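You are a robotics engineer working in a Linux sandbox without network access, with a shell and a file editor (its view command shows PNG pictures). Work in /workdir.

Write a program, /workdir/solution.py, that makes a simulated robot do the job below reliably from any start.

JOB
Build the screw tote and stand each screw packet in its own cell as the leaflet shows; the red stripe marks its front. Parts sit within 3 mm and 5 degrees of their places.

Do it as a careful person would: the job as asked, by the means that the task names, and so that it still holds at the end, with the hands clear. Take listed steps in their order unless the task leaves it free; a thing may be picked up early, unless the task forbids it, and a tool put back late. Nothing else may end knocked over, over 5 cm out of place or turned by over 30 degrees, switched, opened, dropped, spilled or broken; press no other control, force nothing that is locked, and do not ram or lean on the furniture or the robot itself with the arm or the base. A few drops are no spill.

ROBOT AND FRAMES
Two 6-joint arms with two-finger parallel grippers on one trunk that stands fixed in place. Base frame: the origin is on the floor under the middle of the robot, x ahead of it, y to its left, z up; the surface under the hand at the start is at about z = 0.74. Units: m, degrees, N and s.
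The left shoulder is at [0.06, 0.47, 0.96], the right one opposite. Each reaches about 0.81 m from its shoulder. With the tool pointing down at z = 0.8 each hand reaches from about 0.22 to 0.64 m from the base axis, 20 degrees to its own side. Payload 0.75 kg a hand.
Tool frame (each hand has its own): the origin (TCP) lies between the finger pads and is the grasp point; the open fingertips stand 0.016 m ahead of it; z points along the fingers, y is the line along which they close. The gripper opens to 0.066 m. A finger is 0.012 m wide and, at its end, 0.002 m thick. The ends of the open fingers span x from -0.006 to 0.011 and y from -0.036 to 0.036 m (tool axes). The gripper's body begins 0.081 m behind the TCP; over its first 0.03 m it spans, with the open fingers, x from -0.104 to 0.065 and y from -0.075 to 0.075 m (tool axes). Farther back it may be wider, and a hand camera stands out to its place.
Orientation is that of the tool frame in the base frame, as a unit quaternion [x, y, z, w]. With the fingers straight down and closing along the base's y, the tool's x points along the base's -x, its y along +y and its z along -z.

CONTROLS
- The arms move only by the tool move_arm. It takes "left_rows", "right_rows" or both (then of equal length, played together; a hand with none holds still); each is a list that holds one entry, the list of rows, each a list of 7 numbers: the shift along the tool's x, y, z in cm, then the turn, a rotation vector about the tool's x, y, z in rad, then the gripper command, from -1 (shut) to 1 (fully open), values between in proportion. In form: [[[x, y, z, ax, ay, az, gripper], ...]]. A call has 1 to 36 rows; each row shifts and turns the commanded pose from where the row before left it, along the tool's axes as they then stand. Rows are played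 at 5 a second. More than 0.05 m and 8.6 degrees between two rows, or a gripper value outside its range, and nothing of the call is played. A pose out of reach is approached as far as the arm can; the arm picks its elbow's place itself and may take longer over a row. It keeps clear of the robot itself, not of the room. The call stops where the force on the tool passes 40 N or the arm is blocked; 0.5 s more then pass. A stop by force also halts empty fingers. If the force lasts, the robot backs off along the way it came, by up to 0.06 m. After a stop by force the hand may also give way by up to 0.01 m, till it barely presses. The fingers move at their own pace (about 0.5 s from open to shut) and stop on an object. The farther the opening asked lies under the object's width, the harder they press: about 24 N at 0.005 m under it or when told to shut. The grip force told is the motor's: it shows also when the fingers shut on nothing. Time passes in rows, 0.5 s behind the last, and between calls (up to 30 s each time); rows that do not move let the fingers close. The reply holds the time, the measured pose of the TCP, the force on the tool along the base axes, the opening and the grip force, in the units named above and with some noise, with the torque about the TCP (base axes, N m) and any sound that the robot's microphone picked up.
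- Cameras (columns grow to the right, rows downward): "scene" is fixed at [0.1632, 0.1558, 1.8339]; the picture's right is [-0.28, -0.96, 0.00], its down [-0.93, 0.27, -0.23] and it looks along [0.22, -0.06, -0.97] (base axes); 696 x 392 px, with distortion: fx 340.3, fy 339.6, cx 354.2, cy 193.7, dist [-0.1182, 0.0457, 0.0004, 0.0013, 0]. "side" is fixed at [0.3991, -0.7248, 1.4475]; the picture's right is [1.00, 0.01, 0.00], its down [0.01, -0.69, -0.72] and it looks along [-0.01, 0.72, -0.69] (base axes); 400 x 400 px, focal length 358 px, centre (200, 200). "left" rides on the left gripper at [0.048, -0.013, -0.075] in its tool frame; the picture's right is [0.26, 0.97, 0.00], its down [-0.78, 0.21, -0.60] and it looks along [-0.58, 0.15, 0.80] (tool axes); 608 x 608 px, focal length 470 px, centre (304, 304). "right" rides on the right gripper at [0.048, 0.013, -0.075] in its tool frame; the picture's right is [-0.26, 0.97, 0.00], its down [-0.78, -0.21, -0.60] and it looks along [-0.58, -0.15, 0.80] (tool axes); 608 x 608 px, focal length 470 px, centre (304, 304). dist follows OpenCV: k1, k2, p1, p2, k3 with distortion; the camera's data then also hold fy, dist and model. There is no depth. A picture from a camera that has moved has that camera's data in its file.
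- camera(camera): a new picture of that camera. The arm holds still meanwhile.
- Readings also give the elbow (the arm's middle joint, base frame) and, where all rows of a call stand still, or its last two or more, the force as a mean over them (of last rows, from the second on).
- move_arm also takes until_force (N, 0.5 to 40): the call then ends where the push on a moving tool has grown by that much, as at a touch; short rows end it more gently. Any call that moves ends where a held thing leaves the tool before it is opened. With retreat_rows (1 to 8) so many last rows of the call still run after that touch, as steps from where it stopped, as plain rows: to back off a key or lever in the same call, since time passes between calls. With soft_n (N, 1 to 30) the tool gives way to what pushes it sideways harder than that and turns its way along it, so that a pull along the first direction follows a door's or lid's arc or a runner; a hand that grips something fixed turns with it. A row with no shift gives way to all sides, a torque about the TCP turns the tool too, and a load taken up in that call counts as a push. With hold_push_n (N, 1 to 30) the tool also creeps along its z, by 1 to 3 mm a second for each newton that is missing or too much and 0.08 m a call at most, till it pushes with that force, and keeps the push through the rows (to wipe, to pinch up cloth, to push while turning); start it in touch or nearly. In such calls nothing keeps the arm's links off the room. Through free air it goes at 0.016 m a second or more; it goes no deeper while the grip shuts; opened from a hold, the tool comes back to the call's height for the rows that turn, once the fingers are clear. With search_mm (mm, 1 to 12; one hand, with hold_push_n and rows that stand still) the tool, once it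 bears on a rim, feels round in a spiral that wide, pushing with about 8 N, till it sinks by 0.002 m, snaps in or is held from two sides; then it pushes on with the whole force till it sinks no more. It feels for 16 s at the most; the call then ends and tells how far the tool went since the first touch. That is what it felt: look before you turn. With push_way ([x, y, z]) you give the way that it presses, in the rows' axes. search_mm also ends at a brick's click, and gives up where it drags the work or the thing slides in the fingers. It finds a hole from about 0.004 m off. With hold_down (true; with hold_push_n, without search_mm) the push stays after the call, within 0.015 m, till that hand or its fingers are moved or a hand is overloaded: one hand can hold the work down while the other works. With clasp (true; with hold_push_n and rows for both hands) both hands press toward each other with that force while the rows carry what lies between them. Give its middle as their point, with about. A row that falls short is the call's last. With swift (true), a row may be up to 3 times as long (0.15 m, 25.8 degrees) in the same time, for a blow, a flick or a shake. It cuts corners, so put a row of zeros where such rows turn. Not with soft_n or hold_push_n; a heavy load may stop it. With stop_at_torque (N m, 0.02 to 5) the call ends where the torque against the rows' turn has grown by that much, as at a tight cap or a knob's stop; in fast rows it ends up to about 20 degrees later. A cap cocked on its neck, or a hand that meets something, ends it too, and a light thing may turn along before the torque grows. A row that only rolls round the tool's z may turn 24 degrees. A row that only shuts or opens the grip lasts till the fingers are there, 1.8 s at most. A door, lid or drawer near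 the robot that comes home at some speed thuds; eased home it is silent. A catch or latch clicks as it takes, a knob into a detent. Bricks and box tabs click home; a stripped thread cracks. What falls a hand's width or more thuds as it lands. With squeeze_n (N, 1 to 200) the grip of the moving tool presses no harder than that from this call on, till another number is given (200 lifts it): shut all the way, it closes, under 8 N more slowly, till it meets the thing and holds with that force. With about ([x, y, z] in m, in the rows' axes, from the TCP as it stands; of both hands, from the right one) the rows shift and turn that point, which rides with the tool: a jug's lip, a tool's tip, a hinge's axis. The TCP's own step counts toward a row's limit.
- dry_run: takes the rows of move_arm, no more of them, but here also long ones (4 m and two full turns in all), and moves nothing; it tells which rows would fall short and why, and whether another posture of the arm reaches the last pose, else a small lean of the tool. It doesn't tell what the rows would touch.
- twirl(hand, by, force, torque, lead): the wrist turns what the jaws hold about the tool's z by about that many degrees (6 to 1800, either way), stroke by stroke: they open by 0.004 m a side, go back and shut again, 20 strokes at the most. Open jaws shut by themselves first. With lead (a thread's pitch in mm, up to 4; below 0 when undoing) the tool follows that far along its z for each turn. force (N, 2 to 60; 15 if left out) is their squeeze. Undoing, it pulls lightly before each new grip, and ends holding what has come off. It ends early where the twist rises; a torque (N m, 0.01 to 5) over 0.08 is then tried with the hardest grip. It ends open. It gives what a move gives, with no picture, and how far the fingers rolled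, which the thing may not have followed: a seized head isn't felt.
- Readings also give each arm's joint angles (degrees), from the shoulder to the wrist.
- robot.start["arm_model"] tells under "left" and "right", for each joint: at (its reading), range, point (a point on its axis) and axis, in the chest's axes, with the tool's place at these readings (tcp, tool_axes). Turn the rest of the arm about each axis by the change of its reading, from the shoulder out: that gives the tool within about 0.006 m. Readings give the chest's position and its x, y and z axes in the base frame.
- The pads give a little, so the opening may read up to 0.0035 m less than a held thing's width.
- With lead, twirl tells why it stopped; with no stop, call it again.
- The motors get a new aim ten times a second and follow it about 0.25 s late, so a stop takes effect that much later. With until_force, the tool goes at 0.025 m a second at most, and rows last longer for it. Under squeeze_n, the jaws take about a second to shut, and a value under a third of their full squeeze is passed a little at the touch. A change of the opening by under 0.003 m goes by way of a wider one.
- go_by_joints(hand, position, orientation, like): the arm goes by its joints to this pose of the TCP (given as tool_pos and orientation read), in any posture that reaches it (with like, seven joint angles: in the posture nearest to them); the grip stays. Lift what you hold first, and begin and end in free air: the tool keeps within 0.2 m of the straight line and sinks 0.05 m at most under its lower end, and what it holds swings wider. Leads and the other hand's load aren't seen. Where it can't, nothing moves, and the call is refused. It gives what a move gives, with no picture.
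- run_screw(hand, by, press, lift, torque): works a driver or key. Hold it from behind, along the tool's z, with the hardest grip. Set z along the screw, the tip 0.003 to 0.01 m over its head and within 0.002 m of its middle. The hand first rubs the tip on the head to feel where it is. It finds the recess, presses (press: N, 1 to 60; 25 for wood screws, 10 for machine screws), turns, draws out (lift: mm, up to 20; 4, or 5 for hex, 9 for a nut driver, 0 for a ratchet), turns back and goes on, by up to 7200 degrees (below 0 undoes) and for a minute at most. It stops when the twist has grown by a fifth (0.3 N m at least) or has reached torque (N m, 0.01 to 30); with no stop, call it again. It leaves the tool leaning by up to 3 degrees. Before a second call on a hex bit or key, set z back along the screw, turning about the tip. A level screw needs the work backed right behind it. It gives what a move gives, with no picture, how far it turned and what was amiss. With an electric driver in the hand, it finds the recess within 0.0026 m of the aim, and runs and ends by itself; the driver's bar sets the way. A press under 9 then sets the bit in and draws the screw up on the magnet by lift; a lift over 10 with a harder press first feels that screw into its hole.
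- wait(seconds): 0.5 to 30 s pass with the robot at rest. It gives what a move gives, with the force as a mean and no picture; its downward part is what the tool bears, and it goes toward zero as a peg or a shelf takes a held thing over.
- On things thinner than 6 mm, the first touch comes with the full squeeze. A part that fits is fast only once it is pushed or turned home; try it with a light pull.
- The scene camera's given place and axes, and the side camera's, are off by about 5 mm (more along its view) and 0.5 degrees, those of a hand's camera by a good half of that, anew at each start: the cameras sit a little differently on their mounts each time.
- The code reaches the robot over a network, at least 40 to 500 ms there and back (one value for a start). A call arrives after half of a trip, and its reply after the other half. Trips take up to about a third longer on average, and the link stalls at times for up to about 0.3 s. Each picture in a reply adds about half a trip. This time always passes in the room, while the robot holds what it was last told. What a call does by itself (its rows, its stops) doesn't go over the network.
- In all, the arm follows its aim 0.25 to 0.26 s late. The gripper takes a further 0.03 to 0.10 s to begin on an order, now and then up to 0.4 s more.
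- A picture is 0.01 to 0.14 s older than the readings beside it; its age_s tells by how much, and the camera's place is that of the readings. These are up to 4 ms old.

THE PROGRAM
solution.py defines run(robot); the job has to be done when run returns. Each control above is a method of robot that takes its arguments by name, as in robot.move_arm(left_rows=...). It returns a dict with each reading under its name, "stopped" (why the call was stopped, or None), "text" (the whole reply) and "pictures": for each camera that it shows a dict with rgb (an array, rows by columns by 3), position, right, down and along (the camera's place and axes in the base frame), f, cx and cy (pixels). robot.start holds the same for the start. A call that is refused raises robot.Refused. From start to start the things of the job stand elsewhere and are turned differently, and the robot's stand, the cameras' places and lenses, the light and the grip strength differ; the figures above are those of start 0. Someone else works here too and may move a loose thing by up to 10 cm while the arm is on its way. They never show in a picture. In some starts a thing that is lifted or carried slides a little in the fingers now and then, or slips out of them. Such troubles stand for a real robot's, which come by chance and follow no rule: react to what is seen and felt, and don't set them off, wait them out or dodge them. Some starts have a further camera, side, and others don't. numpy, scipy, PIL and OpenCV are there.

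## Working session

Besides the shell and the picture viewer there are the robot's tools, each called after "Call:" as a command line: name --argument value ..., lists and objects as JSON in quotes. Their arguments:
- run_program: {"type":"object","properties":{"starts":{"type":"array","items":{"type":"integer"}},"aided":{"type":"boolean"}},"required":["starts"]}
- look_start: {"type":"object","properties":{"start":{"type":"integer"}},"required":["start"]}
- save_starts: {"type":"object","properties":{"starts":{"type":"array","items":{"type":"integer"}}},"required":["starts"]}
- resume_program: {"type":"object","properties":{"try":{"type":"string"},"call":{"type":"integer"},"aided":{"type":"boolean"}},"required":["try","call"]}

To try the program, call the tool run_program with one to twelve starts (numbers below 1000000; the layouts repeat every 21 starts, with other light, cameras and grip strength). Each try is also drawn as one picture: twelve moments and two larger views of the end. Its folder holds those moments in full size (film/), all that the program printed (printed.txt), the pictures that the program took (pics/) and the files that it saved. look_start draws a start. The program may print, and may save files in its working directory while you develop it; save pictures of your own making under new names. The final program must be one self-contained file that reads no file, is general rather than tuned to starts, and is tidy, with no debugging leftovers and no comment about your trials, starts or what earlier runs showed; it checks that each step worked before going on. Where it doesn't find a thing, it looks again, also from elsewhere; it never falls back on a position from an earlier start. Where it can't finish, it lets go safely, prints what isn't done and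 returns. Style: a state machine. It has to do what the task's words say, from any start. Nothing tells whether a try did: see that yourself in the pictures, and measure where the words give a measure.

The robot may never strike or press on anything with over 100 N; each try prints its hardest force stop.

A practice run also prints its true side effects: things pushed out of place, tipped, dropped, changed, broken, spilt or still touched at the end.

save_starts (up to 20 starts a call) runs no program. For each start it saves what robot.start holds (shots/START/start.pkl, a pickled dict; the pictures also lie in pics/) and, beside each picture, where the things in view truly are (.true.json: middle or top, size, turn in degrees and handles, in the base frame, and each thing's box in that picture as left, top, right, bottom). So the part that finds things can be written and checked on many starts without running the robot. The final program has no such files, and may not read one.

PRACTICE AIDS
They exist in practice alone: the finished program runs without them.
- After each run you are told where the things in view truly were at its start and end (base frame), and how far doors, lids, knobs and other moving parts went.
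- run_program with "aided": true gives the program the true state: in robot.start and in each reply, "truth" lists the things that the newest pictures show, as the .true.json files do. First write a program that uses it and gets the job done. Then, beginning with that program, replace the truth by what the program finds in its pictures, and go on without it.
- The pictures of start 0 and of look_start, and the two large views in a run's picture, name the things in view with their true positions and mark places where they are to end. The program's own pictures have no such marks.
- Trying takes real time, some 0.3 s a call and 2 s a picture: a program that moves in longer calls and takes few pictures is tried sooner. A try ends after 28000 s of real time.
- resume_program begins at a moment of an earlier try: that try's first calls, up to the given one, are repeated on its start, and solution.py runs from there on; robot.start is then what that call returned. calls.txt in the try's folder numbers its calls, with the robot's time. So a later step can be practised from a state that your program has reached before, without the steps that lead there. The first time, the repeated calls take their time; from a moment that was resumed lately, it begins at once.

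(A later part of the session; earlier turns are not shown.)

```bash
cd /workdir && cat src/i_job.py
```

```text
# ---------------------------------------------------------------------------------------------
# The job
# ---------------------------------------------------------------------------------------------

MOST_SETBACKS, MOST_ROUNDS = 10, 30     # without headway


class Seat:
    """A place on the tote's floor, the step that fills it and the height from which it guides its part."""

    def __init__(self, step, shape, place, degrees, entry):
        self.step, self.shape, self.entry = step, shape, entry * MM
        self.local = shift(np.array(place) * MM) @ about(2, degrees * DEG)
        self.thing = None
        self.mended = 0

    def misfit(self):
        """How far the part is off its place, as a share of what the job allows."""
        middle = shift(self.shape.middle)
        error = offset(self.local @ middle, self.thing.local @ middle)
        return max(norm(error[:3]) / (3 * MM), norm(error[3:]) / (5 * DEG))


def frame_seats():
    seats = [Seat(2, POST, (x * POST_X, y * POST_Y, 0), 90 * i, TENON)
             for i, (x, y) in enumerate(((-1, -1), (1, -1), (1, 1), (-1, 1)))]
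    for side in (-1, 1):
        seats += [Seat(3, DIVIDER, (side * SLOT_X, 0, -SLOT_DEPTH), 90, SLOT_DEPTH),
                  Seat(4, SHORT_WALL, (side * POST_X, 0, 0), 90, POST_TOP),
                  Seat(4, LONG_WALL, (0, side * POST_Y, 0), 0, POST_TOP),
                  Seat(6, RAIL, (side * POST_X, 0, POST_TOP), 90, PEG_TOP - POST_TOP)]
    return seats + [Seat(5, HANDLE, (0, 0, 0), 0, 44)]


def read_plan(view):
    """The cell (column, row) of each colour in the leaflet's view from above, or None.
    Row -1 is next to the red stripe."""
    def patches(colour):
        mask = cv2.morphologyEx(view.tint(colour).astype(np.uint8), cv2.MORPH_OPEN, np.ones((4, 4), np.uint8))
        _, _, stats, middles = cv2.connectedComponentsWithStats(mask)
        return sorted((p for p in zip(stats[1:, 4], middles[1:]) if 60 < p[0] < 6000), key=lambda p: -p[0])[:6]

    cells, known, options = grid((-1, 0, 1), (-1, 1), [1]), ('red', 'green', 'blue', 'purple'), []
    for four in itertools.product(*map(patches, known)):
        areas, middles = np.array([p[0] for p in four]), np.array([p[1] for p in four])
        if areas.max() > 2 * areas.min() or np.ptp(middles, axis=0).max() > 5 * math.sqrt(areas.mean()):
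            continue
        for order in map(list, itertools.permutations(range(6), 4)):
            lattice = np.linalg.lstsq(cells[order], middles, None)[0]
            error = np.abs(cells[order] @ lattice - middles).max() / math.sqrt(areas.mean())
            stripe = view.tint('red')[view.index(grid((-.5, 0, .5), np.linspace(-3, -2.3, 8), [1]) @ lattice)]
            size = -np.linalg.det(lattice[:2]) / areas.mean()
            if error < .12 and .6 < size < 1.5 and stripe.reshape(3, 8).any(1).all():
                rest = sorted(set(range(6)) - set(order), key=lambda i: view.hue[view.index(cells[i] @ lattice)])
                orange, yellow = (view.hue[view.index(cells[i] @ lattice)] for i in rest)
                if view.shows(cells @ lattice).all() and 10 < orange < 35 < yellow < 70:
                    options.append((error, dict(zip(known + ('orange', 'yellow'), cells[order + rest, :2].tolist()))))
    return min(options, key=lambda option: option[0])[1] if options else None


class Job:
    """The state machine. Each state is a method that returns the next one."""

    def __init__(self, robot):
        self.room = Room(robot)
        self.hands = Hands(self.room)
        self.planner = self.hands.planner
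        self.seats = frame_seats()
        self.holder_home = self.sites = None
        self.thing = self.move = self.goals = None
        self.calibrated = self.plan_read = self.stock_taken = self.floor_near = self.unverified = self.abandoned = False
        self.setbacks = self.rounds = 0     # since the last headway
        self.milestones = set()
        self.state = self.survey

    def run(self):
        while self.state:
            try:
                self.state = self.state()
            except (Trouble, self.room.robot.Refused) as trouble:
                print(f'Setback: {trouble}.')
                self.state = self.after_setback(trouble)

    def after_setback(self, trouble):
        self.setbacks += 1
        self.planner.whim = .5 * (self.setbacks - 1)
        if self.setbacks > MOST_SETBACKS:
            if self.abandoned:
                return self.finish
            self.abandoned = True
            self.headway('abandoned')
        elif isinstance(trouble, Ungraspable):
            return self.dislodge
        return self.recover

    def headway(self, milestone):
        if milestone not in self.milestones:
            self.milestones.add(milestone)
            self.setbacks = self.rounds = self.planner.whim = 0
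            self.planner.misses.clear()

    @property
    def due(self):
        """The open seats of the leaflet's first unfinished step."""
        open_seats = [seat for seat in self.seats if not seat.thing]
        return [seat for seat in open_seats if seat.step == min(seat.step for seat in open_seats)]

    def decide(self):
        room = self.room
        self.rounds += 1
        if self.rounds > MOST_ROUNDS:
            raise Trouble('the work makes no headway')
        if self.abandoned:
            return self.tidy
        if not self.calibrated:
            return self.calibrate if room.floor.found else self.survey
        if not self.plan_read:
            return self.read_leaflet
        if not self.stock_taken:
            return self.take_stock
        if not room.floor.found:
            return self.search
        if self.unverified:
            return self.verify
        if not self.due:
            return self.tidy
        return self.choose if self.floor_near else self.make_room

    def survey(self):
        room = self.room
        for arm in room.arms:
            self.hands.park(arm, wide=True)
        view = room.overview()
        if not room.leaflet:
            room.map_table(view)
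        for thing in room.things:
            if not thing.found and not thing.parent and room.discover(view, thing) and thing in (room.floor, room.rack):
                room.follow(view, room.family(thing))
        if not (room.floor.found or self.calibrated):
            raise Trouble('the floor of the tote is not in view')
        return self.decide

    def calibrate(self):
        for arm in self.room.arms:
            self.hands.park(arm.other)
            self.hands.calibrate(arm)
        self.calibrated = True
        return self.decide

    def read_leaflet(self):
        shape, pose = self.room.leaflet
        points = carry(pose, grid(shape.boxes[0, 1, 0] * np.array([.25, .45, .65]), [-.004], (.04, .08)))
        seen = []

        def dislike(sight, _):
            return 4 * (1 - sight @ rotate(pose, unit(Y - .6 * Z))) + 2 * staleness(sight, seen, 8)

        for _ in range(5):
            view = self.hands.look_at(self.room.arms, points, .27, dislike)
            seen.append(unit(points.mean(0) - view.frame.pose[:3, 3]))
            self.room.track(view)
            plan = read_plan(view)
            if plan:
                # The middle cells come first, while the fingers still have room beside them.
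                self.seats += [Seat(7 + abs(column), PACKETS[colour], (column * CELL_X, row * CELL_Y, 0), 0, 62)
                               for colour, (column, row) in plan.items()]
                self.plan_read = True
                return self.decide
        raise Trouble('the plan on the leaflet cannot be read')

    def take_stock(self):
        """Makes sure of every thing from close by, before the hands go down among them."""
        room = self.room
        unseen = [thing for thing in room.present if not (thing.checked or thing.parent)]
        if unseen:
            self.hands.inspect(max(unseen, key=lambda thing: thing.middle[1]))
            return self.decide
        self.stock_taken = True
        self.headway('stock')
        return self.decide if room.present == room.things else self.search

    def search(self):
        """Looks for what is missing: from overhead, then with the hands' cameras all over the table."""
        room = self.room
        missing = [thing for thing in room.things if not thing.found and not thing.parent]
        spots = [thing.middle * [1, 1, 0] + TABLE_Z * Z for thing in missing if thing.astray]
        middle_of_front = np.array([room.table[0, 0], room.table[:, 1].mean(), TABLE_Z])
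        spots += list(middle_of_front + grid((.1, .33), np.linspace(-.5, .5, 5), [0]))
        self.survey()
        for spot in spots:
            for thing in missing:
                if thing.found:
                    with contextlib.suppress(Missing):
                        self.hands.inspect(thing)
            if all(thing.found for thing in missing):
                return self.decide
            view = self.hands.look_at(room.arms, spot + grid((-.08, 0, .08), (-.08, 0, .08), [.02]), .3,
                                      lambda sight, _: 4 * (1 + sight[:, 2]))
            room.track(view)
            for thing in missing:
                if not thing.found:
                    room.discover(view, thing)
        room.phantoms.clear()
        raise Trouble('not found: ' + ', '.join(thing.name for thing in missing if not thing.checked))

    def awkwardness(self, site):
        """How hard it is for the arms to fill the seats of a floor at this site."""
        total = 0
        for seat in self.seats:
            shape = seat.shape
            parts = [thing.pose for thing in self.room.things if thing.shape is shape]
            costs = self.planner.ease(shape, np.array(parts))
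            costs += self.planner.ease(shape, site @ seat.local @ shape.symmetries).min(0)
            total += min(costs.min(), 8 if shape in BOARDS else 4)
            if shape.loose:      # beside the handle, only a hand that points straight down has room
                span = min(norm((site @ seat.local)[:2, 3] - arm.base.pose[:2, 3]) for arm in self.room.arms)
                total += 500 * max(span - .575, 0)
        return total

    def floor_routes(self):
        """Lists of stops that lead the floor toward a site between the arms, the best first."""
        start = self.room.floor.pose
        if self.sites is None:
            places = grid([max(.338, self.room.table[0, 0] + .078)], np.arange(-.12, .121, .01), [start[2, 3]])
            self.sites = sorted(shift(places) @ about(2, math.copysign(math.pi / 2, heading(start))),
                                key=lambda site: self.awkwardness(site) + 40 * abs(site[1, 3]))
        costs = self.planner.ease(FLOOR, start[None]).reshape(2, -1).min(0)
        pinches = carry(grasps(FLOOR).poses[np.argsort(costs)], PINCH) * [1, 1, 0]
        for corner in itertools.takewhile(lambda pinch: norm(pinch) > .1, pinches):     # the slots are out of reach
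            yield [start @ shift(.05 * unit(corner))]
        for site in self.sites:
            yield [site]
            yield [shift((start - site)[0, 3] * .8 * X) @ site, site]

    def floor_way(self):
        """The stops of the best route that keeps the floor clear of the rack, and the poses that it sweeps."""
        start, rack = self.room.floor.pose, Solids.of(self.room.family(self.room.rack))
        for stops in self.floor_routes():
            swept = np.concatenate([a @ motion(np.linspace(0, 1, 9)[1:, None] * offset(a, b))
                                    for a, b in itertools.pairwise([start, *stops])])
            gaps = [rack.distance(carry(pose, FLOOR.edges[:, 0])).min() for pose in (start, *swept)]
            if gaps[-1] > .03 and min(gaps) > min(gaps[0] - .003, .02):
                return stops, swept
        raise Trouble('there is no site for the tote between the arms')

    def make_room(self):
        """Draws the floor to a site where both hands reach every seat. First sets aside what stands
        in its way or on top of something else."""
        room = self.room
        if self.holder_home is None and room.holder.found:
            self.holder_home = room.holder.pose
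        self.hands.inspect(room.floor)
        room.review()
        stops, swept = self.floor_way()
        reserved = [(FLOOR, pose) for pose in swept]
        way, site = Solids(reserved[2:]), Solids(reserved[-1:])
        for thing in room.small[::-1] + [room.holder]:
            points = carry(thing.pose, thing.shape.edges[:, 0]) * [1, 1, 0] + TABLE_Z * Z
            in_way = way.distance(points).min() < .015 or site.distance(points).min() < .03
            if thing.found and (in_way or not room.on_table(thing)):
                self.hands.inspect(thing)
                goals, costs = self.planner.places(thing, [level(thing.pose)], reserved, lambda spots: (
                    norm(spots - thing.middle, axis=1) + 10 * (.12 - site.distance(spots, .12)) +
                    10 * self.planner.remoteness(spots)), 30)
                self.thing, self.goals = thing, None
                self.move = self.planner.carry(thing, goals, costs, reserved=reserved)
                return self.pick
        self.hands.drag_floor(stops)
        if any(site is stops[-1] for site in self.sites) and norm(offset(stops[-1], room.floor.pose)[:3]) < .015:
            self.floor_near = True
            self.headway('floor')
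        return self.decide

    def choose(self):
        """Picks the next part in the leaflet's order and plans its move."""
        room = self.room
        due = self.due
        room.review()
        loose = [thing for thing in room.present if not thing.seat and any(seat.shape is thing.shape for seat in due)]
        if len(loose) < len(due) and not (loose and self.setbacks > 2):
            return self.search
        thing = self.thing if self.thing in loose else min(loose, key=lambda t: norm(t.middle - room.floor.middle))
        self.hands.inspect(room.floor)
        self.hands.inspect(thing)
        self.goals = [seat for seat in due if seat.shape is thing.shape]
        goals = np.concatenate([room.floor.pose @ seat.local @ thing.shape.symmetries for seat in self.goals])
        self.thing, rise = thing, self.goals[0].entry + .015
        plans = [functools.partial(self.planner.carry, direct=thing.shape in BOARDS), self.planner.relay,
                 self.planner.carry]
        *plans, last_plan = plans[::-1 if self.setbacks > 5 else 1]
        for plan in plans:
            with contextlib.suppress(Trouble):
                self.move = plan(thing, goals, rise=rise)
                return self.pick
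        self.move = last_plan(thing, goals, rise=rise)
        return self.pick

    def dislodge(self):
        """Has a thing that cannot be gripped looked at anew; every other time it is first pushed free."""
        self.thing.astray, self.thing.checked = True, False
        if self.setbacks % 2 == 0:
            self.hands.shove(self.thing)
        return self.decide

    def pick(self):
        self.hands.pick(self.thing, self.move)
        if self.thing.seat:
            self.thing.seat.thing = self.thing.seat = None
        return self.carry_on

    def carry_on(self):
        if self.move.onward:
            return self.hand_over
        return self.insert if self.goals and self.move.final else self.set_down

    def hand_over(self):
        giver = self.move.arm
        self.hands.lift(giver)
        self.hands.take_over(self.move.onward)
        self.move = self.move.onward
        self.hands.withdraw(giver)
        return self.carry_on

    def set_down(self):
        self.hands.lift(self.move.arm)
        self.hands.put(self.move)
        return self.decide

    def regrip(self):
        self.hands.lift(self.move.arm)
        self.hands.regrip(self.move)
        return self.insert

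    def insert(self):
        floor, thing, move = self.room.floor, self.thing, self.move
        target = carry(inverse(floor.pose) @ move.target, thing.shape.middle)
        seat = min(self.goals, key=lambda seat: norm(seat.local[:2, 3] - target[:2]))
        place = floor.pose @ seat.local
        symmetry = inverse(thing.shape.nearest(place, move.target)) @ place
        thing.relabel(symmetry)
        self.move = move._replace(grasp=inverse(symmetry) @ move.grasp, target=place)
        Insertion(self.hands, self.move, seat).run()
        self.unverified = all(other.step != seat.step for other in self.due)
        self.headway((sum(not seat.thing for seat in self.seats), sum(seat.mended for seat in self.seats)))
        return self.decide

    def verify(self):
        """Looks the tote over after each of the leaflet's steps, and mends what is off its place."""
        room = self.room
        self.hands.inspect(room.floor)
        views = self.hands.look_over_tote()
        for seat in self.seats:
            if seat.thing and not room.audit(views, seat.thing):
                room.lose(seat.thing)
                seat.thing.seat = seat.thing = None
        for seat in sorted(self.seats, key=lambda seat: seat.step):
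            if seat.thing and seat.mended < 3 and seat.misfit() > (.65 if seat.shape.loose else .85) + .1 * seat.mended:
                seat.mended += 1
                self.thing, self.goals, place = seat.thing, [seat], room.floor.pose @ seat.local
                with contextlib.suppress(Trouble):
                    self.move = self.planner.carry(seat.thing, place[None], rise=.005, direct=True)
                    return self.pick
        self.unverified = False
        return self.decide

    def recover(self):
        """Empties the hands after a setback and takes them clear."""
        room = self.room
        self.stock_taken &= self.setbacks > 3
        for arm in sorted(room.arms, key=lambda arm: bool(arm.held)):
            thing = arm.held
            if thing and len(room.family(room.floor)) > 1 and norm(thing.middle - room.floor.middle) < .2:
                self.unverified = True
            if thing is room.floor:
                self.hands.let_go(arm, opening(FLOOR, arm.width))
                room.rest(thing)
                thing.checked = False
            elif thing and arm.width < .5 * self.move.width:
                thing.attach(None)
                thing.astray, thing.checked, arm.held = True, False, None
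            elif thing and thing.shape in BOARDS and self.move.final and self.setbacks % 3:
                return self.regrip      # a board that is let go on its edge may fall flat
            elif thing:
                self.move = self.planner.aside(self.move)
                return self.set_down
            if self.planner.gap(arm, arm.joints, arm.width, room.solids([thing])) < .012:
                arm.set_grip(max(arm.grip, min(arm.width + .008, OPEN)))
                self.hands.back_off(arm)
            if arm.other.held and self.planner.apart(arm, arm.joints) < .06:
                self.hands.park(arm)
        return self.decide

    def tidy(self):
        """Puts the posts' holder back where it stood, and first pushes the tote off that place."""
        room, holder, home = self.room, self.room.holder, self.holder_home
        if home is None:
            return self.finish
        if not (holder.found and room.floor.found):
            return self.search
        self.hands.inspect(holder)
        if np.all(np.abs(offset(home, holder.pose)) < spread(28, 15)):
            return self.finish
        self.hands.inspect(room.floor)
        shifts = grid((-.018, 0, .018), (-.018, 0, .018), [0])
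        goals, tote = shift(shifts) @ home, room.family(room.floor)
        outlines = carry(goals, HOLDER.edges[:, 0])

        def gaps(solids, way=0):
            return solids.distance(outlines - way).min(1)

        free = (gaps(room.solids([holder, *tote])) > .004) & (room.inside_table(outlines).min(1) > 0)
        if (free & (gaps(Solids.of(tote)) > .018)).any():
            free &= gaps(Solids.of(tote)) > .018
            self.thing, self.goals = holder, None
            self.move = self.planner.carry(holder, goals[free], 50 * norm(shifts[free], axis=1))
            return self.pick
        others, rim = room.solids(tote), carry(room.floor.pose, FLOOR.edges[:, 0])
        pushes = sorted(grid(np.arange(.02, .3, .01), np.arange(-30, 31, 10) * DEG),
                        key=lambda push: push[0] + .2 * abs(push[1]))
        for (behind, ahead), (length, angle) in itertools.product(((.04, .03), (.025, .015), (.02, .003)), pushes):
            way = length * rotate(about(2, angle), X)
            if ((free & (gaps(Solids.of(tote[:1]), way) > behind)).any() and
                    min(others.distance(rim + share * way).min() for share in (.25, .5, .75, 1)) > ahead):
                self.unverified = True
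                self.hands.push_tote(way / math.ceil(length / .11))
                return self.decide
        raise Trouble('there is no room to put the holder back')

    def finish(self):
        """Lets go, takes the hands clear and tells what is not done."""
        for arm in self.room.arms:
            with contextlib.suppress(Trouble, self.room.robot.Refused):
                if arm.held:
                    self.hands.lower_and_let_go(arm)
                self.hands.park(arm)
        undone = [seat.shape.name for seat in self.seats if not seat.thing or seat.misfit() > 1.2]
        if not self.plan_read:
            undone.append('packets')
        if self.holder_home is not None and norm(offset(self.holder_home, self.room.holder.pose)[:3]) > .045:
            undone.append('holder of the posts')
        print('Not done, not in place: ' + ', '.join(undone) if undone else 'The tote is built and filled.')
        return None


def run(robot):
    Job(robot).run()
```

```bash
cd /workdir && cat src/h_skills.py
```

```text
# ---------------------------------------------------------------------------------------------
# Skills
# ---------------------------------------------------------------------------------------------

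# How far a part's leading edge lies from its middle (mm; below zero for a hole), and its tilt (degrees).
LEADS = {'post': (7, 7, 6), 'rail': (0, -4.6, 8), 'handle': (103, 0, 2.5), 'packet': (0, 0, 0)}
# The way in: height over the rim and shift away from it (mm), share of the tilt, and shift toward the
# shoulder (mm), which makes up for the outward creep of an arm that bears on something.
WAY_IN = ((3, 2.2, 1, 0), (-3, 2.2, 1, .8), (-6, -4, 1, 2), (-8, 0, 0, 2))
WAYS_IN = {'rail': [((3, .8, 1, 0), (-4, .8, 1, .3), (-8, 0, 0, 1)), ((3, 0, 0, 0), (-1, 0, 0, 0), (-8, 0, 0, 2))],
           'handle': [((3, 3, 1, 0), (-4, 3, 1, 0), (-6, -2.5, 1, 0), (-9, -2, 0, 0))],
           'packet': [((3, 0, 0, 0), (-8, 0, 0, 0))]}
PUSH_STEP = .013    # in a slower push the tote judders, and the packets wander


def staleness(sight, seen, sharpness=3):
    """How much each line of sight is like those that were used before."""
    return sum(np.exp(sharpness * (sight @ old - 1)) for old in seen)


class Hands:
    """What the two hands and their cameras can do. A step that does not work raises Trouble."""

    def __init__(self, room):
        self.room, self.planner = room, Planner(room)

    def reach(self, arm, joints):
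        """Takes the arm to these joint angles if there is a free path."""
        path = self.planner.route(arm, joints) if self.planner.apart(arm, joints) > .045 else None
        if path is None and not arm.other.held and self.park(arm.other):
            path = self.planner.route(arm, joints)
        if path is not None:
            arm.follow(path, free=False)
            arm.sync()
        return path is not None

    def travel(self, arm, pose):
        if not self.reach(arm, arm.solve(pose)):
            raise Trouble(f'the {arm.side} arm finds no free path')

    def park(self, arm, wide=False):
        """Takes the arm out of the way; says whether it had to move."""
        place, way = ([.2, .67, 1.05], 55) if wide else ([.27, .55, 1.0], 0)
        joints = arm.solve(shift(np.multiply(place, [1, arm.outward, 1])) @ about(2, way * DEG * arm.outward) @ DOWN)
        if arm.joints[0] * arm.outward > joints[0] * arm.outward - 3 * DEG and arm.tool.pose[2, 3] > .98:
            return False
        path = self.planner.route(arm, joints)
        if path is not None:
            arm.follow(path, free=False)
        return path is not None

    def aim(self, arms, points, distance, dislike, solids=None):
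        """Points the camera of the better placed of the arms at the points."""
        barred = []

        def rate(sight, poses):
            near = sum(np.exp(-norm(poses[:, :3, 3] - place, axis=1) / .08) for place in barred)
            return dislike(sight, poses) + 8 * near

        for _ in range(4):
            options = [(*self.planner.viewpoint(arm, points, distance, rate, solids), arm) for arm in arms]
            joints, _, arm = min(options, key=lambda option: option[1])
            if joints is None:
                break
            if self.reach(arm, joints):
                arm.set_grip(OPEN)
                return arm
            barred.append(arm.tool_at(joints)[:3, 3])
        raise Trouble('no hand finds a place to look from')

    def look_at(self, *aim):
        return self.room.look(self.aim(*aim))[0]

    def calibrate(self, arm):
        """Looks at the tote's floor in differing postures, which shows the arm's errors."""
        floor, seen, good = self.room.floor, [], 0

        def dislike(sight, poses):
            return sum(2.5 * np.exp(2 * (sight @ old_sight - 1)) + 2.5 * np.exp(poses[:, :3, 0] @ old_x - 1)
                       for old_sight, old_x in seen) + 4 * np.maximum(sight[:, 2] + (.6 if seen else .9), 0)

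        while good < 4:
            view = self.look_at([arm], carry(floor.pose, FLOOR.edges[::8, 0]), .27, dislike)
            seen.append((unit(floor.middle - view.frame.pose[:3, 3]), arm.tool.pose[:3, 0]))
            if self.room.follow(view, [floor]).quality > GOOD_FIT:
                self.room.track(view, [floor])
                good += 1
            elif len(seen) - good > 2:
                self.room.lose(floor)
                raise Missing(f'the {arm.side} camera does not find the floor of the tote')

    def inspect(self, thing):
        """Looks at a thing from close by until it is known how it stands."""
        room, seen = self.room, []

        def dislike(sight, _):
            across = np.abs(sight @ thing.pose[:3, :2]).min(1) * (thing.checked or thing.shape is not POST)
            return 2 * staleness(sight, seen) + 12 * (sight[:, 2] + .75) ** 2 - 2 * across

        if thing.may_lean and not thing.checked:
            room.locate(self.look_round(thing), thing)
        for _ in range(4):
            if thing.facing_known if thing.checked else thing.may_lean:
                break
            view = self.look_at(room.arms, carry(thing.pose, thing.shape.paint), .13 + thing.shape.size, dislike,
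                                room.solids([thing]))
            seen.append(unit(thing.middle - view.frame.pose[:3, 3]))
            room.track(view, [thing])
            room.confirm(view, thing)
        if not thing.checked:
            room.lose(thing)
            raise Missing(f'the {thing.name} is not where it was seen')

    def views_of(self, points, distance, solids):
        """Pictures from above and then from ever other sides."""
        seen = []

        def dislike(sight, _):
            return 3 * staleness(sight, seen) + 12 * (sight[:, 2] + (.75 if seen else 1.1)) ** 2

        while True:
            view = self.look_at(self.room.arms, points, distance, dislike, solids)
            seen.append(unit(points.mean(0) - view.frame.pose[:3, 3]))
            yield view

    def look_round(self, thing):
        """Pictures of the place where a thing has come down, each fixed in the room."""
        room, views = self.room, []
        points = thing.middle * [1, 1, 0] + grid((-.05, 0, .05), (-.05, 0, .05), [TABLE_Z + .025])
        for stand, view in zip(room.stands, self.views_of(points, .24 + thing.shape.size, room.solids([thing]))):
            thing.found = False
            room.track(view)
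            thing.found = True
            stand.reset(None, view.frame.pose, spread(.4, .08))
            view.frame = stand
            views.append(view)
        return views

    def look_over_tote(self):
        """Pictures of the tote, each tied to its floor."""
        room, floor, views = self.room, self.room.floor, []
        points = carry(floor.pose, grid((-POST_X, 0, POST_X), (-POST_Y, POST_Y), [POST_TOP]) * MM)
        frame = [thing for thing in room.family(floor) if not thing.shape.loose]
        for view in itertools.islice(self.views_of(points, .24, room.solids(room.family(floor))), len(room.stands) + 2):
            floor.loosen(spread((.5, .5, .1), (.1, .1, .3)))
            if room.follow(view, frame, NUDGED).quality > GOOD_FIT:
                stand = room.stands[len(views)]
                stand.reset(floor, inverse(floor.pose) @ view.frame.pose, spread(.1, .02))
                view.frame = stand
                views.append(view)
                if stand is room.stands[-1]:
                    return views
        floor.checked = False
        raise Trouble('the tote is not where it was seen')

    def pick(self, thing, move):
        room, arm = self.room, move.arm
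        planned = thing.pose
        ready = planned @ move.grasp @ move.cant @ shift(-STAND_OFF * Z)
        widths = (width for width in (OPEN, .05, .035)
                  if width > move.width and self.planner.gap(arm, arm.solve(ready), width, room.solids()) > .006)
        spread_to = next(widths, opening(thing.shape, move.width))
        sweep = arm.solve(raised(planned @ move.grasp, np.array([0, .05])))
        if not arm.other.held and self.planner.apart(arm, sweep).min() < .05:
            self.park(arm.other)
        arm.set_grip(min(arm.grip, spread_to))
        self.travel(arm, ready)
        arm.set_grip(spread_to)
        view, = room.look(arm)
        moved = room.track(view, [thing])
        for other in moved:
            other.checked = False
        there = room.confirm(view, thing) or thing is arm.other.held
        if not there or np.any(np.abs(offset(planned, thing.pose)) > spread(6, 8)):
            moved.append(thing)
        if moved:
            raise Trouble(f'the {moved[-1].name} has moved')
        room.touched = True
        goal = thing.pose @ move.grasp @ move.cant
        arm.set_grip(opening(thing.shape, move.width))
        arm.settle(goal @ shift(-STAND_OFF * Z), 2.5 * MM)
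        for back, within in ((.022, 2 * MM), (0, .8 * MM)):
            if not arm.advance(goal @ shift(-back * Z), within):
                thing.checked = False
                self.back_off(arm)
                raise Trouble(f'the fingers do not get around the {thing.name}')
        self.grip(thing, move)

    @staticmethod
    def grip(thing, move):
        arm = move.arm
        arm.set_grip(0)
        thing.checked = -4 * MM < arm.width - move.width < 2 * MM + .07 * move.width
        if not thing.checked:
            raise Trouble(f'the fingers have not got the {thing.name}')
        arm.held, pinch = thing, arm.tool.pose @ shift(PINCH)
        thing.attach(arm.tool)
        thing.relabel(move.grasp @ move.cant @ inverse(move.grasp))
        thing.loosen(spread((.4, 1.5, .4), (2, .7, 2)), pinch)
        thing.pin(arm.tool, arm.tool.pose @ inverse(move.grasp), spread((50, .4, 50), (1.2, 50, 1)), pinch)
        thing.loosen(.5 * np.abs(offset(shift(PINCH), move.cant @ shift(PINCH))), pinch)

    def lift(self, arm):
        """Raises the held thing until it is clear of what it stood in."""
        poses = raised(arm.tool.pose, np.arange(.025, .1, .01))
        joints = arm.solve(poses)
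        merit = np.minimum(self.planner.clearance(arm, joints, self.room.solids([arm.held])), .005)
        able = arm.leeway(joints) > -6 * DEG
        if able.any():
            arm.glide(poses[able][merit[able].argmax()], step=.006)

    def watch_load(self, arm, view):
        """Finds how the held thing lies in the fingers, where it may have slid."""
        pinch = arm.tool.pose @ shift(PINCH)
        arm.held.loosen(spread((.3, .1, .3), (.4, .4, .2)), pinch)
        slacks = [(spread((2, .2, 2), (1, 4, .5)), pinch), (spread((5, .4, 5), (3, 12, 2)), pinch),
                  (spread((7, .4, 7), (2, 25, 2)), pinch)]
        return self.room.follow(view, [arm.held], slacks)

    def find_load(self, arm):
        """Looks at the held thing, if need be with the other hand's camera too."""
        thing, seen = arm.held, []
        view, = self.room.look(arm)
        self.room.track(view)

        def dislike(sight, _):
            return 2 * staleness(sight, seen, 4) - 3 * np.abs(sight @ arm.tool.pose[:3, 1])

        while self.watch_load(arm, view).quality < GOOD_FIT and len(seen) < 2:
            view = self.look_at([arm.other], carry(thing.pose, thing.shape.paint), .14 + 1.2 * thing.shape.size,
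                                dislike, self.room.solids([thing]))
            seen.append(unit(thing.middle - view.frame.pose[:3, 3]))

    def take_over(self, move):
        """Brings the hands together, and has the empty one grip what the other holds."""
        giver = move.arm.other
        self.find_load(giver)
        self.park(move.arm)
        move.arm.set_grip(opening(giver.held.shape, move.width))
        if not self.reach(giver, self.planner.meeting(move)):
            raise Trouble(f'the {giver.side} arm finds no free path')
        self.watch_load(giver, *self.room.look(giver))
        self.pick(giver.held, move)
        giver.held = None

    def withdraw(self, arm):
        """Takes the hand off a thing that the other one holds."""
        arm.set_grip(min(arm.width + .014, OPEN))
        self.back_off(arm)
        self.park(arm)

    def let_go(self, arm, width, parent=None):
        thing, arm.held = arm.held, None
        thing.attach(parent)
        arm.set_grip(width)
        self.back_off(arm)

    @staticmethod
    def back_off(arm):
        """Draws the open hand back; the slow start takes up the joints' slack, so that it does not swerve."""
        path = arm.solve(arm.tool.pose @ shift(-np.outer([.01, .02, .08, .14, .2, .26, .5, .75, 1], STAND_OFF * Z)))
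        path = np.clip(path, LOWEST - 6 * DEG, HIGHEST + 6 * DEG)
        try:
            arm.follow(path)
        except Stopped:
            arm.set_grip(min(arm.grip + .004, OPEN))
            arm.follow(np.linspace(arm.joints, path[-1], 10)[1:])

    def touch_down(self, move):
        """Brings the held thing down on the table."""
        arm, thing = move.arm, move.arm.held
        self.travel(arm, raised(move.target, .025) @ inverse(thing.local))
        self.find_load(arm)
        goal = move.target @ inverse(thing.local)
        arm.glide(raised(goal, .005), step=.007)
        arm.glide(raised(goal, -.001), step=.002, free=False)

    def put(self, move):
        thing = move.arm.held
        self.touch_down(move)
        self.let_go(move.arm, opening(thing.shape, move.width))
        self.room.rest(thing)

    def regrip(self, move):
        """Stands the held board on the table and takes it anew, with the fingers too near for it to fall."""
        arm, thing = move.arm, move.arm.held
        self.touch_down(self.planner.aside(move))
        arm.held = None
        thing.attach(None)
        arm.set_grip(move.width + 5 * MM)
        self.room.rest(thing)
        arm.glide(thing.pose @ move.grasp, step=.004)
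        self.grip(thing, move._replace(cant=IDENTITY))
        self.lift(arm)

    def lower_and_let_go(self, arm):
        """Sets the held thing on whatever lies under it."""
        poses = raised(arm.tool.pose, -np.arange(0, .3, .003))
        touching = self.planner.clearance(arm, arm.solve(poses), self.room.solids([arm.held])) < .002
        arm.glide(poses[touching.argmax()], step=.006)
        self.let_go(arm, min(arm.width + .008, OPEN))

    def drag_floor(self, stops):
        """Slides the floor along the table, with a fingertip in each of its slots or else with a corner ahead."""
        floor, planner, hold = self.room.floor, self.planner, grasps(FLOOR)
        poses, solids = np.array([floor.pose, *stops]), self.room.solids([floor])
        costs = sum(planner.crowding(FLOOR, pose, cost, solids, opening, 0)
                    for pose, cost in zip(poses, planner.ease(FLOOR, poses)))
        half, pinches = offset(floor.pose, stops[0]) / 2, carry(hold.poses, PINCH)
        costs[np.tile((norm(pinches, axis=1) > .1) & (unit(pinches) @ unit(half)[:3] < .999), 2)] = np.inf
        if not np.isfinite(costs.min()):
            if norm(half[:3]) < .02:
                raise Trouble('no hand can draw the floor of the tote near')
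            return self.drag_floor([floor.pose @ motion(half)])
        side, index = divmod(costs.argmin(), len(hold.poses))
        arm = self.room.arms[side]
        self.pick(floor, Carry(arm, hold.poses[index], hold.widths[index], stops[-1], True))
        for stop in stops:
            arm.glide(stop @ inverse(floor.local), step=.008, free=False)
        self.let_go(arm, opening(FLOOR, hold.widths[index]))
        return self.room.rest(floor)

    def push(self, thing, contact, way, width):
        """Pushes a thing with the fingertips, which meet it along the contact's x. Says whether a hand can."""
        solids, others = self.room.solids(), self.room.solids(self.room.family(thing))
        ahead, options = unit(way), []
        for arm, lean, roll in itertools.product(self.room.arms, np.arange(-10, 56, 5) * DEG, (0, math.pi)):
            tool = contact @ about(1, -lean) @ about(2, roll) @ DOWN @ shift(-FINGERTIP)
            poses = shift([-.012 * ahead + .03 * Z, -.012 * ahead, way, way + .03 * ahead]) @ tool
            joints = arm.solve(poses)
            merit = min(arm.leeway(joints).min(), .2) - .2 * abs(lean - 35 * DEG)
            if merit > -.1 and min(self.planner.gap(arm, joints[:2], width, solids).min(),
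                                   self.planner.gap(arm, joints[2], width, others)) > .002:
                options.append((merit, arm, poses))
        if not options:
            return False
        _, arm, (above, ready, end, _) = max(options, key=lambda option: option[0])
        self.park(arm.other)
        arm.set_grip(min(arm.grip, width))
        self.travel(arm, above)
        arm.set_grip(width)
        arm.glide(ready)
        arm.settle(ready)
        try:
            shares = (1 - np.cos(np.linspace(0, math.pi, 3 + int(norm(way) / PUSH_STEP)))) / 2
            stroke = shift(np.outer(shares - 1, way + .008 * ahead) + .008 * ahead) @ end
            arm.follow([*arm.line(stroke[0], .005, ready), *arm.solve(stroke[1:])], free=False)
        finally:
            gone = max((arm.tool.pose - ready)[:3, 3] @ ahead - .012, 0)
            thing.reset(None, shift(gone * ahead) @ thing.pose, spread((10, 4, .1), (.1, .1, 6)))
            thing.checked = False
        start = arm.tool.pose
        arm.glide(shift(-.015 * ahead + .005 * Z) @ start, shift(-.04 * ahead + .05 * Z) @ start, free=False)
        return True

    def push_tote(self, way):
        """Pushes the tote along the table, with both fingertips against the rim of its floor."""
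        floor = self.room.floor
        facing = floor.pose @ (IDENTITY if rotate(floor.pose, Y) @ way > 0 else HALF_TURN)
        across, ahead, _ = rotate(inverse(facing), way)
        contact = facing @ shift([-.085 * across / ahead, -.085, -.009]) @ about(2, math.pi / 2)
        if not self.push(floor, contact, way, OPEN):
            raise Trouble('no hand can push the tote')

    def shove(self, thing):
        """Pushes a thing that cannot be gripped toward free space; one that leans goes along its lower edge."""
        room, own, others = self.room, Solids.of([thing]), self.room.solids([thing])
        outline, square = carry(thing.pose, thing.shape.edges[::2, 0]), heading(thing.pose @ inverse(level(thing.pose)))
        options = []
        for angle, length in grid(square + np.arange(0, 360, 15) * DEG, (.03, .06, .1)):
            way = length * rotate(about(2, angle), X)
            gaps = others.distance(outline + np.linspace(0, 1, 11)[:, None, None] * way, .03)
            straight = np.abs(unit(way) @ thing.pose[:3, :3]).max() > (.9 if room.on_table(thing) else .97)
            if straight and gaps.min() > min(gaps[0].min(), 0) - .002 and room.inside_table(outline + way).min() > .02:
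                cost = self.planner.remoteness((thing.middle + way)[None])[0] / 10 + length / 50 - gaps[-1].mean()
                options.append((cost + self.planner.whim * RANDOM.random() * MM, angle, way))
        for _, angle, way in sorted(options, key=lambda option: option[0]):
            behind = thing.middle - .2 * unit(way)
            point = behind + own.free_share(behind, thing.middle[None]) * (thing.middle - behind)
            if self.push(thing, shift(point) @ about(2, angle), way, 0):
                return
        raise Trouble(f'no hand can push the {thing.name} free')


class Insertion:
    """Brings the held thing into its seat. The arms are less exact than the fits are tight, so the
    part is tilted, dipped into the opening with one edge, slid against the rim and righted."""

    def __init__(self, hands, move, seat):
        self.hands, self.room, self.planner, self.floor = hands, hands.room, hands.planner, hands.room.floor
        self.arm, self.thing, self.width, self.seat = move.arm, move.arm.held, move.width, seat
        self.watchers = [self.arm]
        *lead, tilt = LEADS.get(seat.shape.kind, (0, 3, 8))
        self.lead, self.tilt = np.array(lead) * MM, tilt * DEG

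    @property
    def place(self):
        return self.floor.pose @ self.seat.local

    @property
    def error(self):
        return offset(self.place, self.thing.pose)

    def tool_for(self, height, aside=(0, 0), way=(0, 0)):
        pivot = np.r_[-self.lead * way, self.seat.shape.corners[:, 2].min()]
        tilt = turn(self.tilt * np.cross(Z, np.sign(pivot)))
        pose = self.place @ shift(np.r_[aside, height] + pivot) @ tilt @ shift(-pivot)
        return self.eased(pose @ inverse(self.thing.local))

    def eased(self, tool):
        return self.arm.eased(tool) if self.seat.shape.loose else tool

    def look(self, *arms):
        """Whether the floor and the held thing are both found."""
        floor = load = False
        for view in self.room.look(*arms):
            floor |= self.room.follow(view, self.room.family(self.floor), NUDGED).quality > GOOD_FIT
            load |= self.hands.watch_load(self.arm, view).quality > GOOD_FIT
        return floor and load

    def call_watcher(self):
        arm, shape = self.arm, self.seat.shape
        points = shape.edges[:, 0]
        points = carry(raised(self.place, self.seat.entry + .003), points[points[:, 2] < points[:, 2].min() + .02][::3])
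        seated, entering = self.tool_for(0), self.tool_for(self.seat.entry, way=self.ways()[0])
        arm.claims = arm.solve(np.array([entering, seated, seated @ shift(-STAND_OFF * Z)]))
        try:
            self.hands.aim([arm.other], points, .12 + 1.2 * shape.size, solids=self.room.solids([self.thing]),
                           dislike=lambda sight, _: 8 * (sight[:, 2] + .6) ** 2 + 2 * (sight @ self.place[:3, 0]) ** 2)
        finally:
            arm.claims = []
        self.watchers = [arm.other, arm]

    def ways(self):
        """The directions in which the part can be tilted, the best first."""
        ways = np.unique(grid((-1, 1), (-1, 1)) * (self.lead != 0), axis=0)
        joints = self.arm.solve(np.array([self.tool_for(self.seat.entry - .003, way=way) for way in ways]))
        gaps = self.planner.gap(self.arm, joints, self.width, self.room.solids([self.thing]))
        leeway = self.arm.leeway(joints)
        able = leeway >= min(leeway.max(), -4 * DEG)
        merit = np.minimum(gaps / .005, 1) + np.minimum(leeway / (15 * DEG), 1) - self.arm.tool_at(joints)[:, 2, 2]
        return ways[able][np.argsort(-merit[able])]

    def approach(self):
        arm = self.arm
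        self.hands.travel(arm, self.tool_for(self.seat.entry + .018))
        self.thing.loosen(spread((1, 0, 1), (0, 1, 0)), arm.tool.pose @ shift(PINCH))
        if not self.look(arm) or self.thing.doubt(self.floor)[:2].max() > (.4 if self.tilt else .9) * MM:
            self.call_watcher()
            if not self.look(arm.other):
                raise Trouble(f'the {self.thing.name} is not seen over the tote')
        joints = arm.solve(self.tool_for(0))
        gap = self.planner.gap(arm, joints, self.width, self.room.solids([self.thing]))
        if arm.leeway(joints) < -5 * DEG or gap < -.003:
            raise Trouble(f'the {self.thing.name} has slid too far in the fingers')

    def enter(self, way, attempt):
        arm, entry, paths = self.arm, self.seat.entry, WAYS_IN.get(self.seat.shape.kind, [WAY_IN])
        inward = (.4 if attempt % 2 else 1) * unit(carry(inverse(self.place), arm.shoulder)[:2])
        above, *onward = (self.tool_for(entry + height * MM, (aside * way + back * inward) * MM, tilt * way)
                          for height, aside, tilt, back in paths[attempt % len(paths)])
        arm.glide(raised(above, .003), step=.006)
        arm.settle(above)
        arm.glide(*onward, step=.0018, free=False)
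        self.look(*self.watchers)
        error = self.error
        return error[2] + abs(error[4]) * self.seat.shape.corners[:, 0].max() < entry - .003

    def lower(self):
        """Pushes the part down its guides, and pecks where it sticks."""
        stuck = False
        for _ in range(20):
            height, aside = self.error[2], RANDOM.normal(size=2) * .5 * MM * stuck
            goal = max(height - (.007 if stuck else .012), -.003)
            levels = (height + .002, goal) if stuck else (goal,)
            self.arm.glide(*(self.tool_for(z, aside) for z in levels), step=.003, free=False)
            stuck = bool(self.error[2] > goal + .003)
            if goal < -.002 and self.error[2] < 1.5 * MM:
                return True
        return False

    def parting(self):
        """How wide the fingers leave the seated part: wider than they must, where there is room."""
        arm, solids = self.arm, self.room.solids([self.thing])
        least = release(self.seat.shape, max(arm.width, self.width - .5 * MM))
        widths = np.arange(least, self.width + 9 * MM, 1.7 * MM)
        gaps = np.array([self.planner.gap(arm, arm.joints, width, solids) for width in widths])
        return widths[gaps > np.clip(gaps[0] - .3 * MM, 0, .008)].max(initial=least)

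    def finish(self):
        """Lowers the part and lets go if it sits right. One that has play is set down anew until it is centred."""
        arm, loose = self.arm, self.seat.shape.loose
        for within in (1.1, 1.2, 1.5, 1.9, 4.5) if loose else (1.6,):
            if loose and self.error[2] < .003:
                arm.glide(raised(arm.tool.pose, .002), self.tool_for(.003), step=.002, free=False)
                arm.settle(self.tool_for(.003))
            if not self.lower():
                break
            self.look(*self.watchers)
            error, limit = np.abs(self.error), spread(max(within, 1.6), (4, max(within, 1.5), 2.5))
            if norm(error[:2]) * loose < within * MM and np.all(error < limit + self.thing.doubt(self.floor)):
                self.seat.thing, self.thing.seat = self.thing, self.seat
                self.hands.let_go(arm, self.parting(), self.floor)
                self.thing.reset(self.floor, self.seat.local, spread((.5, .5, .3), 1))
                return True
        return False

    def run(self):
        error = self.error
        if norm(error[:2]) < .012 and error[2] < self.seat.entry and norm(error[3:]) < .3 and self.finish():
            return
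        self.hands.lift(self.arm)
        self.approach()
        for attempt in range(6):
            ways = self.ways()
            if self.enter(ways[attempt // 2 % len(ways)], attempt) and self.finish():
                return
            self.planner.misses[self.arm] += 1
            out = raised(self.arm.tool.pose, self.seat.entry + .008 - self.error[2])
            self.arm.glide(self.eased(out), step=.004, free=False)
            if len(self.watchers) == 1:
                self.call_watcher()
            self.look(*self.watchers)
        raise Trouble(f'the {self.thing.name} does not go in')
```

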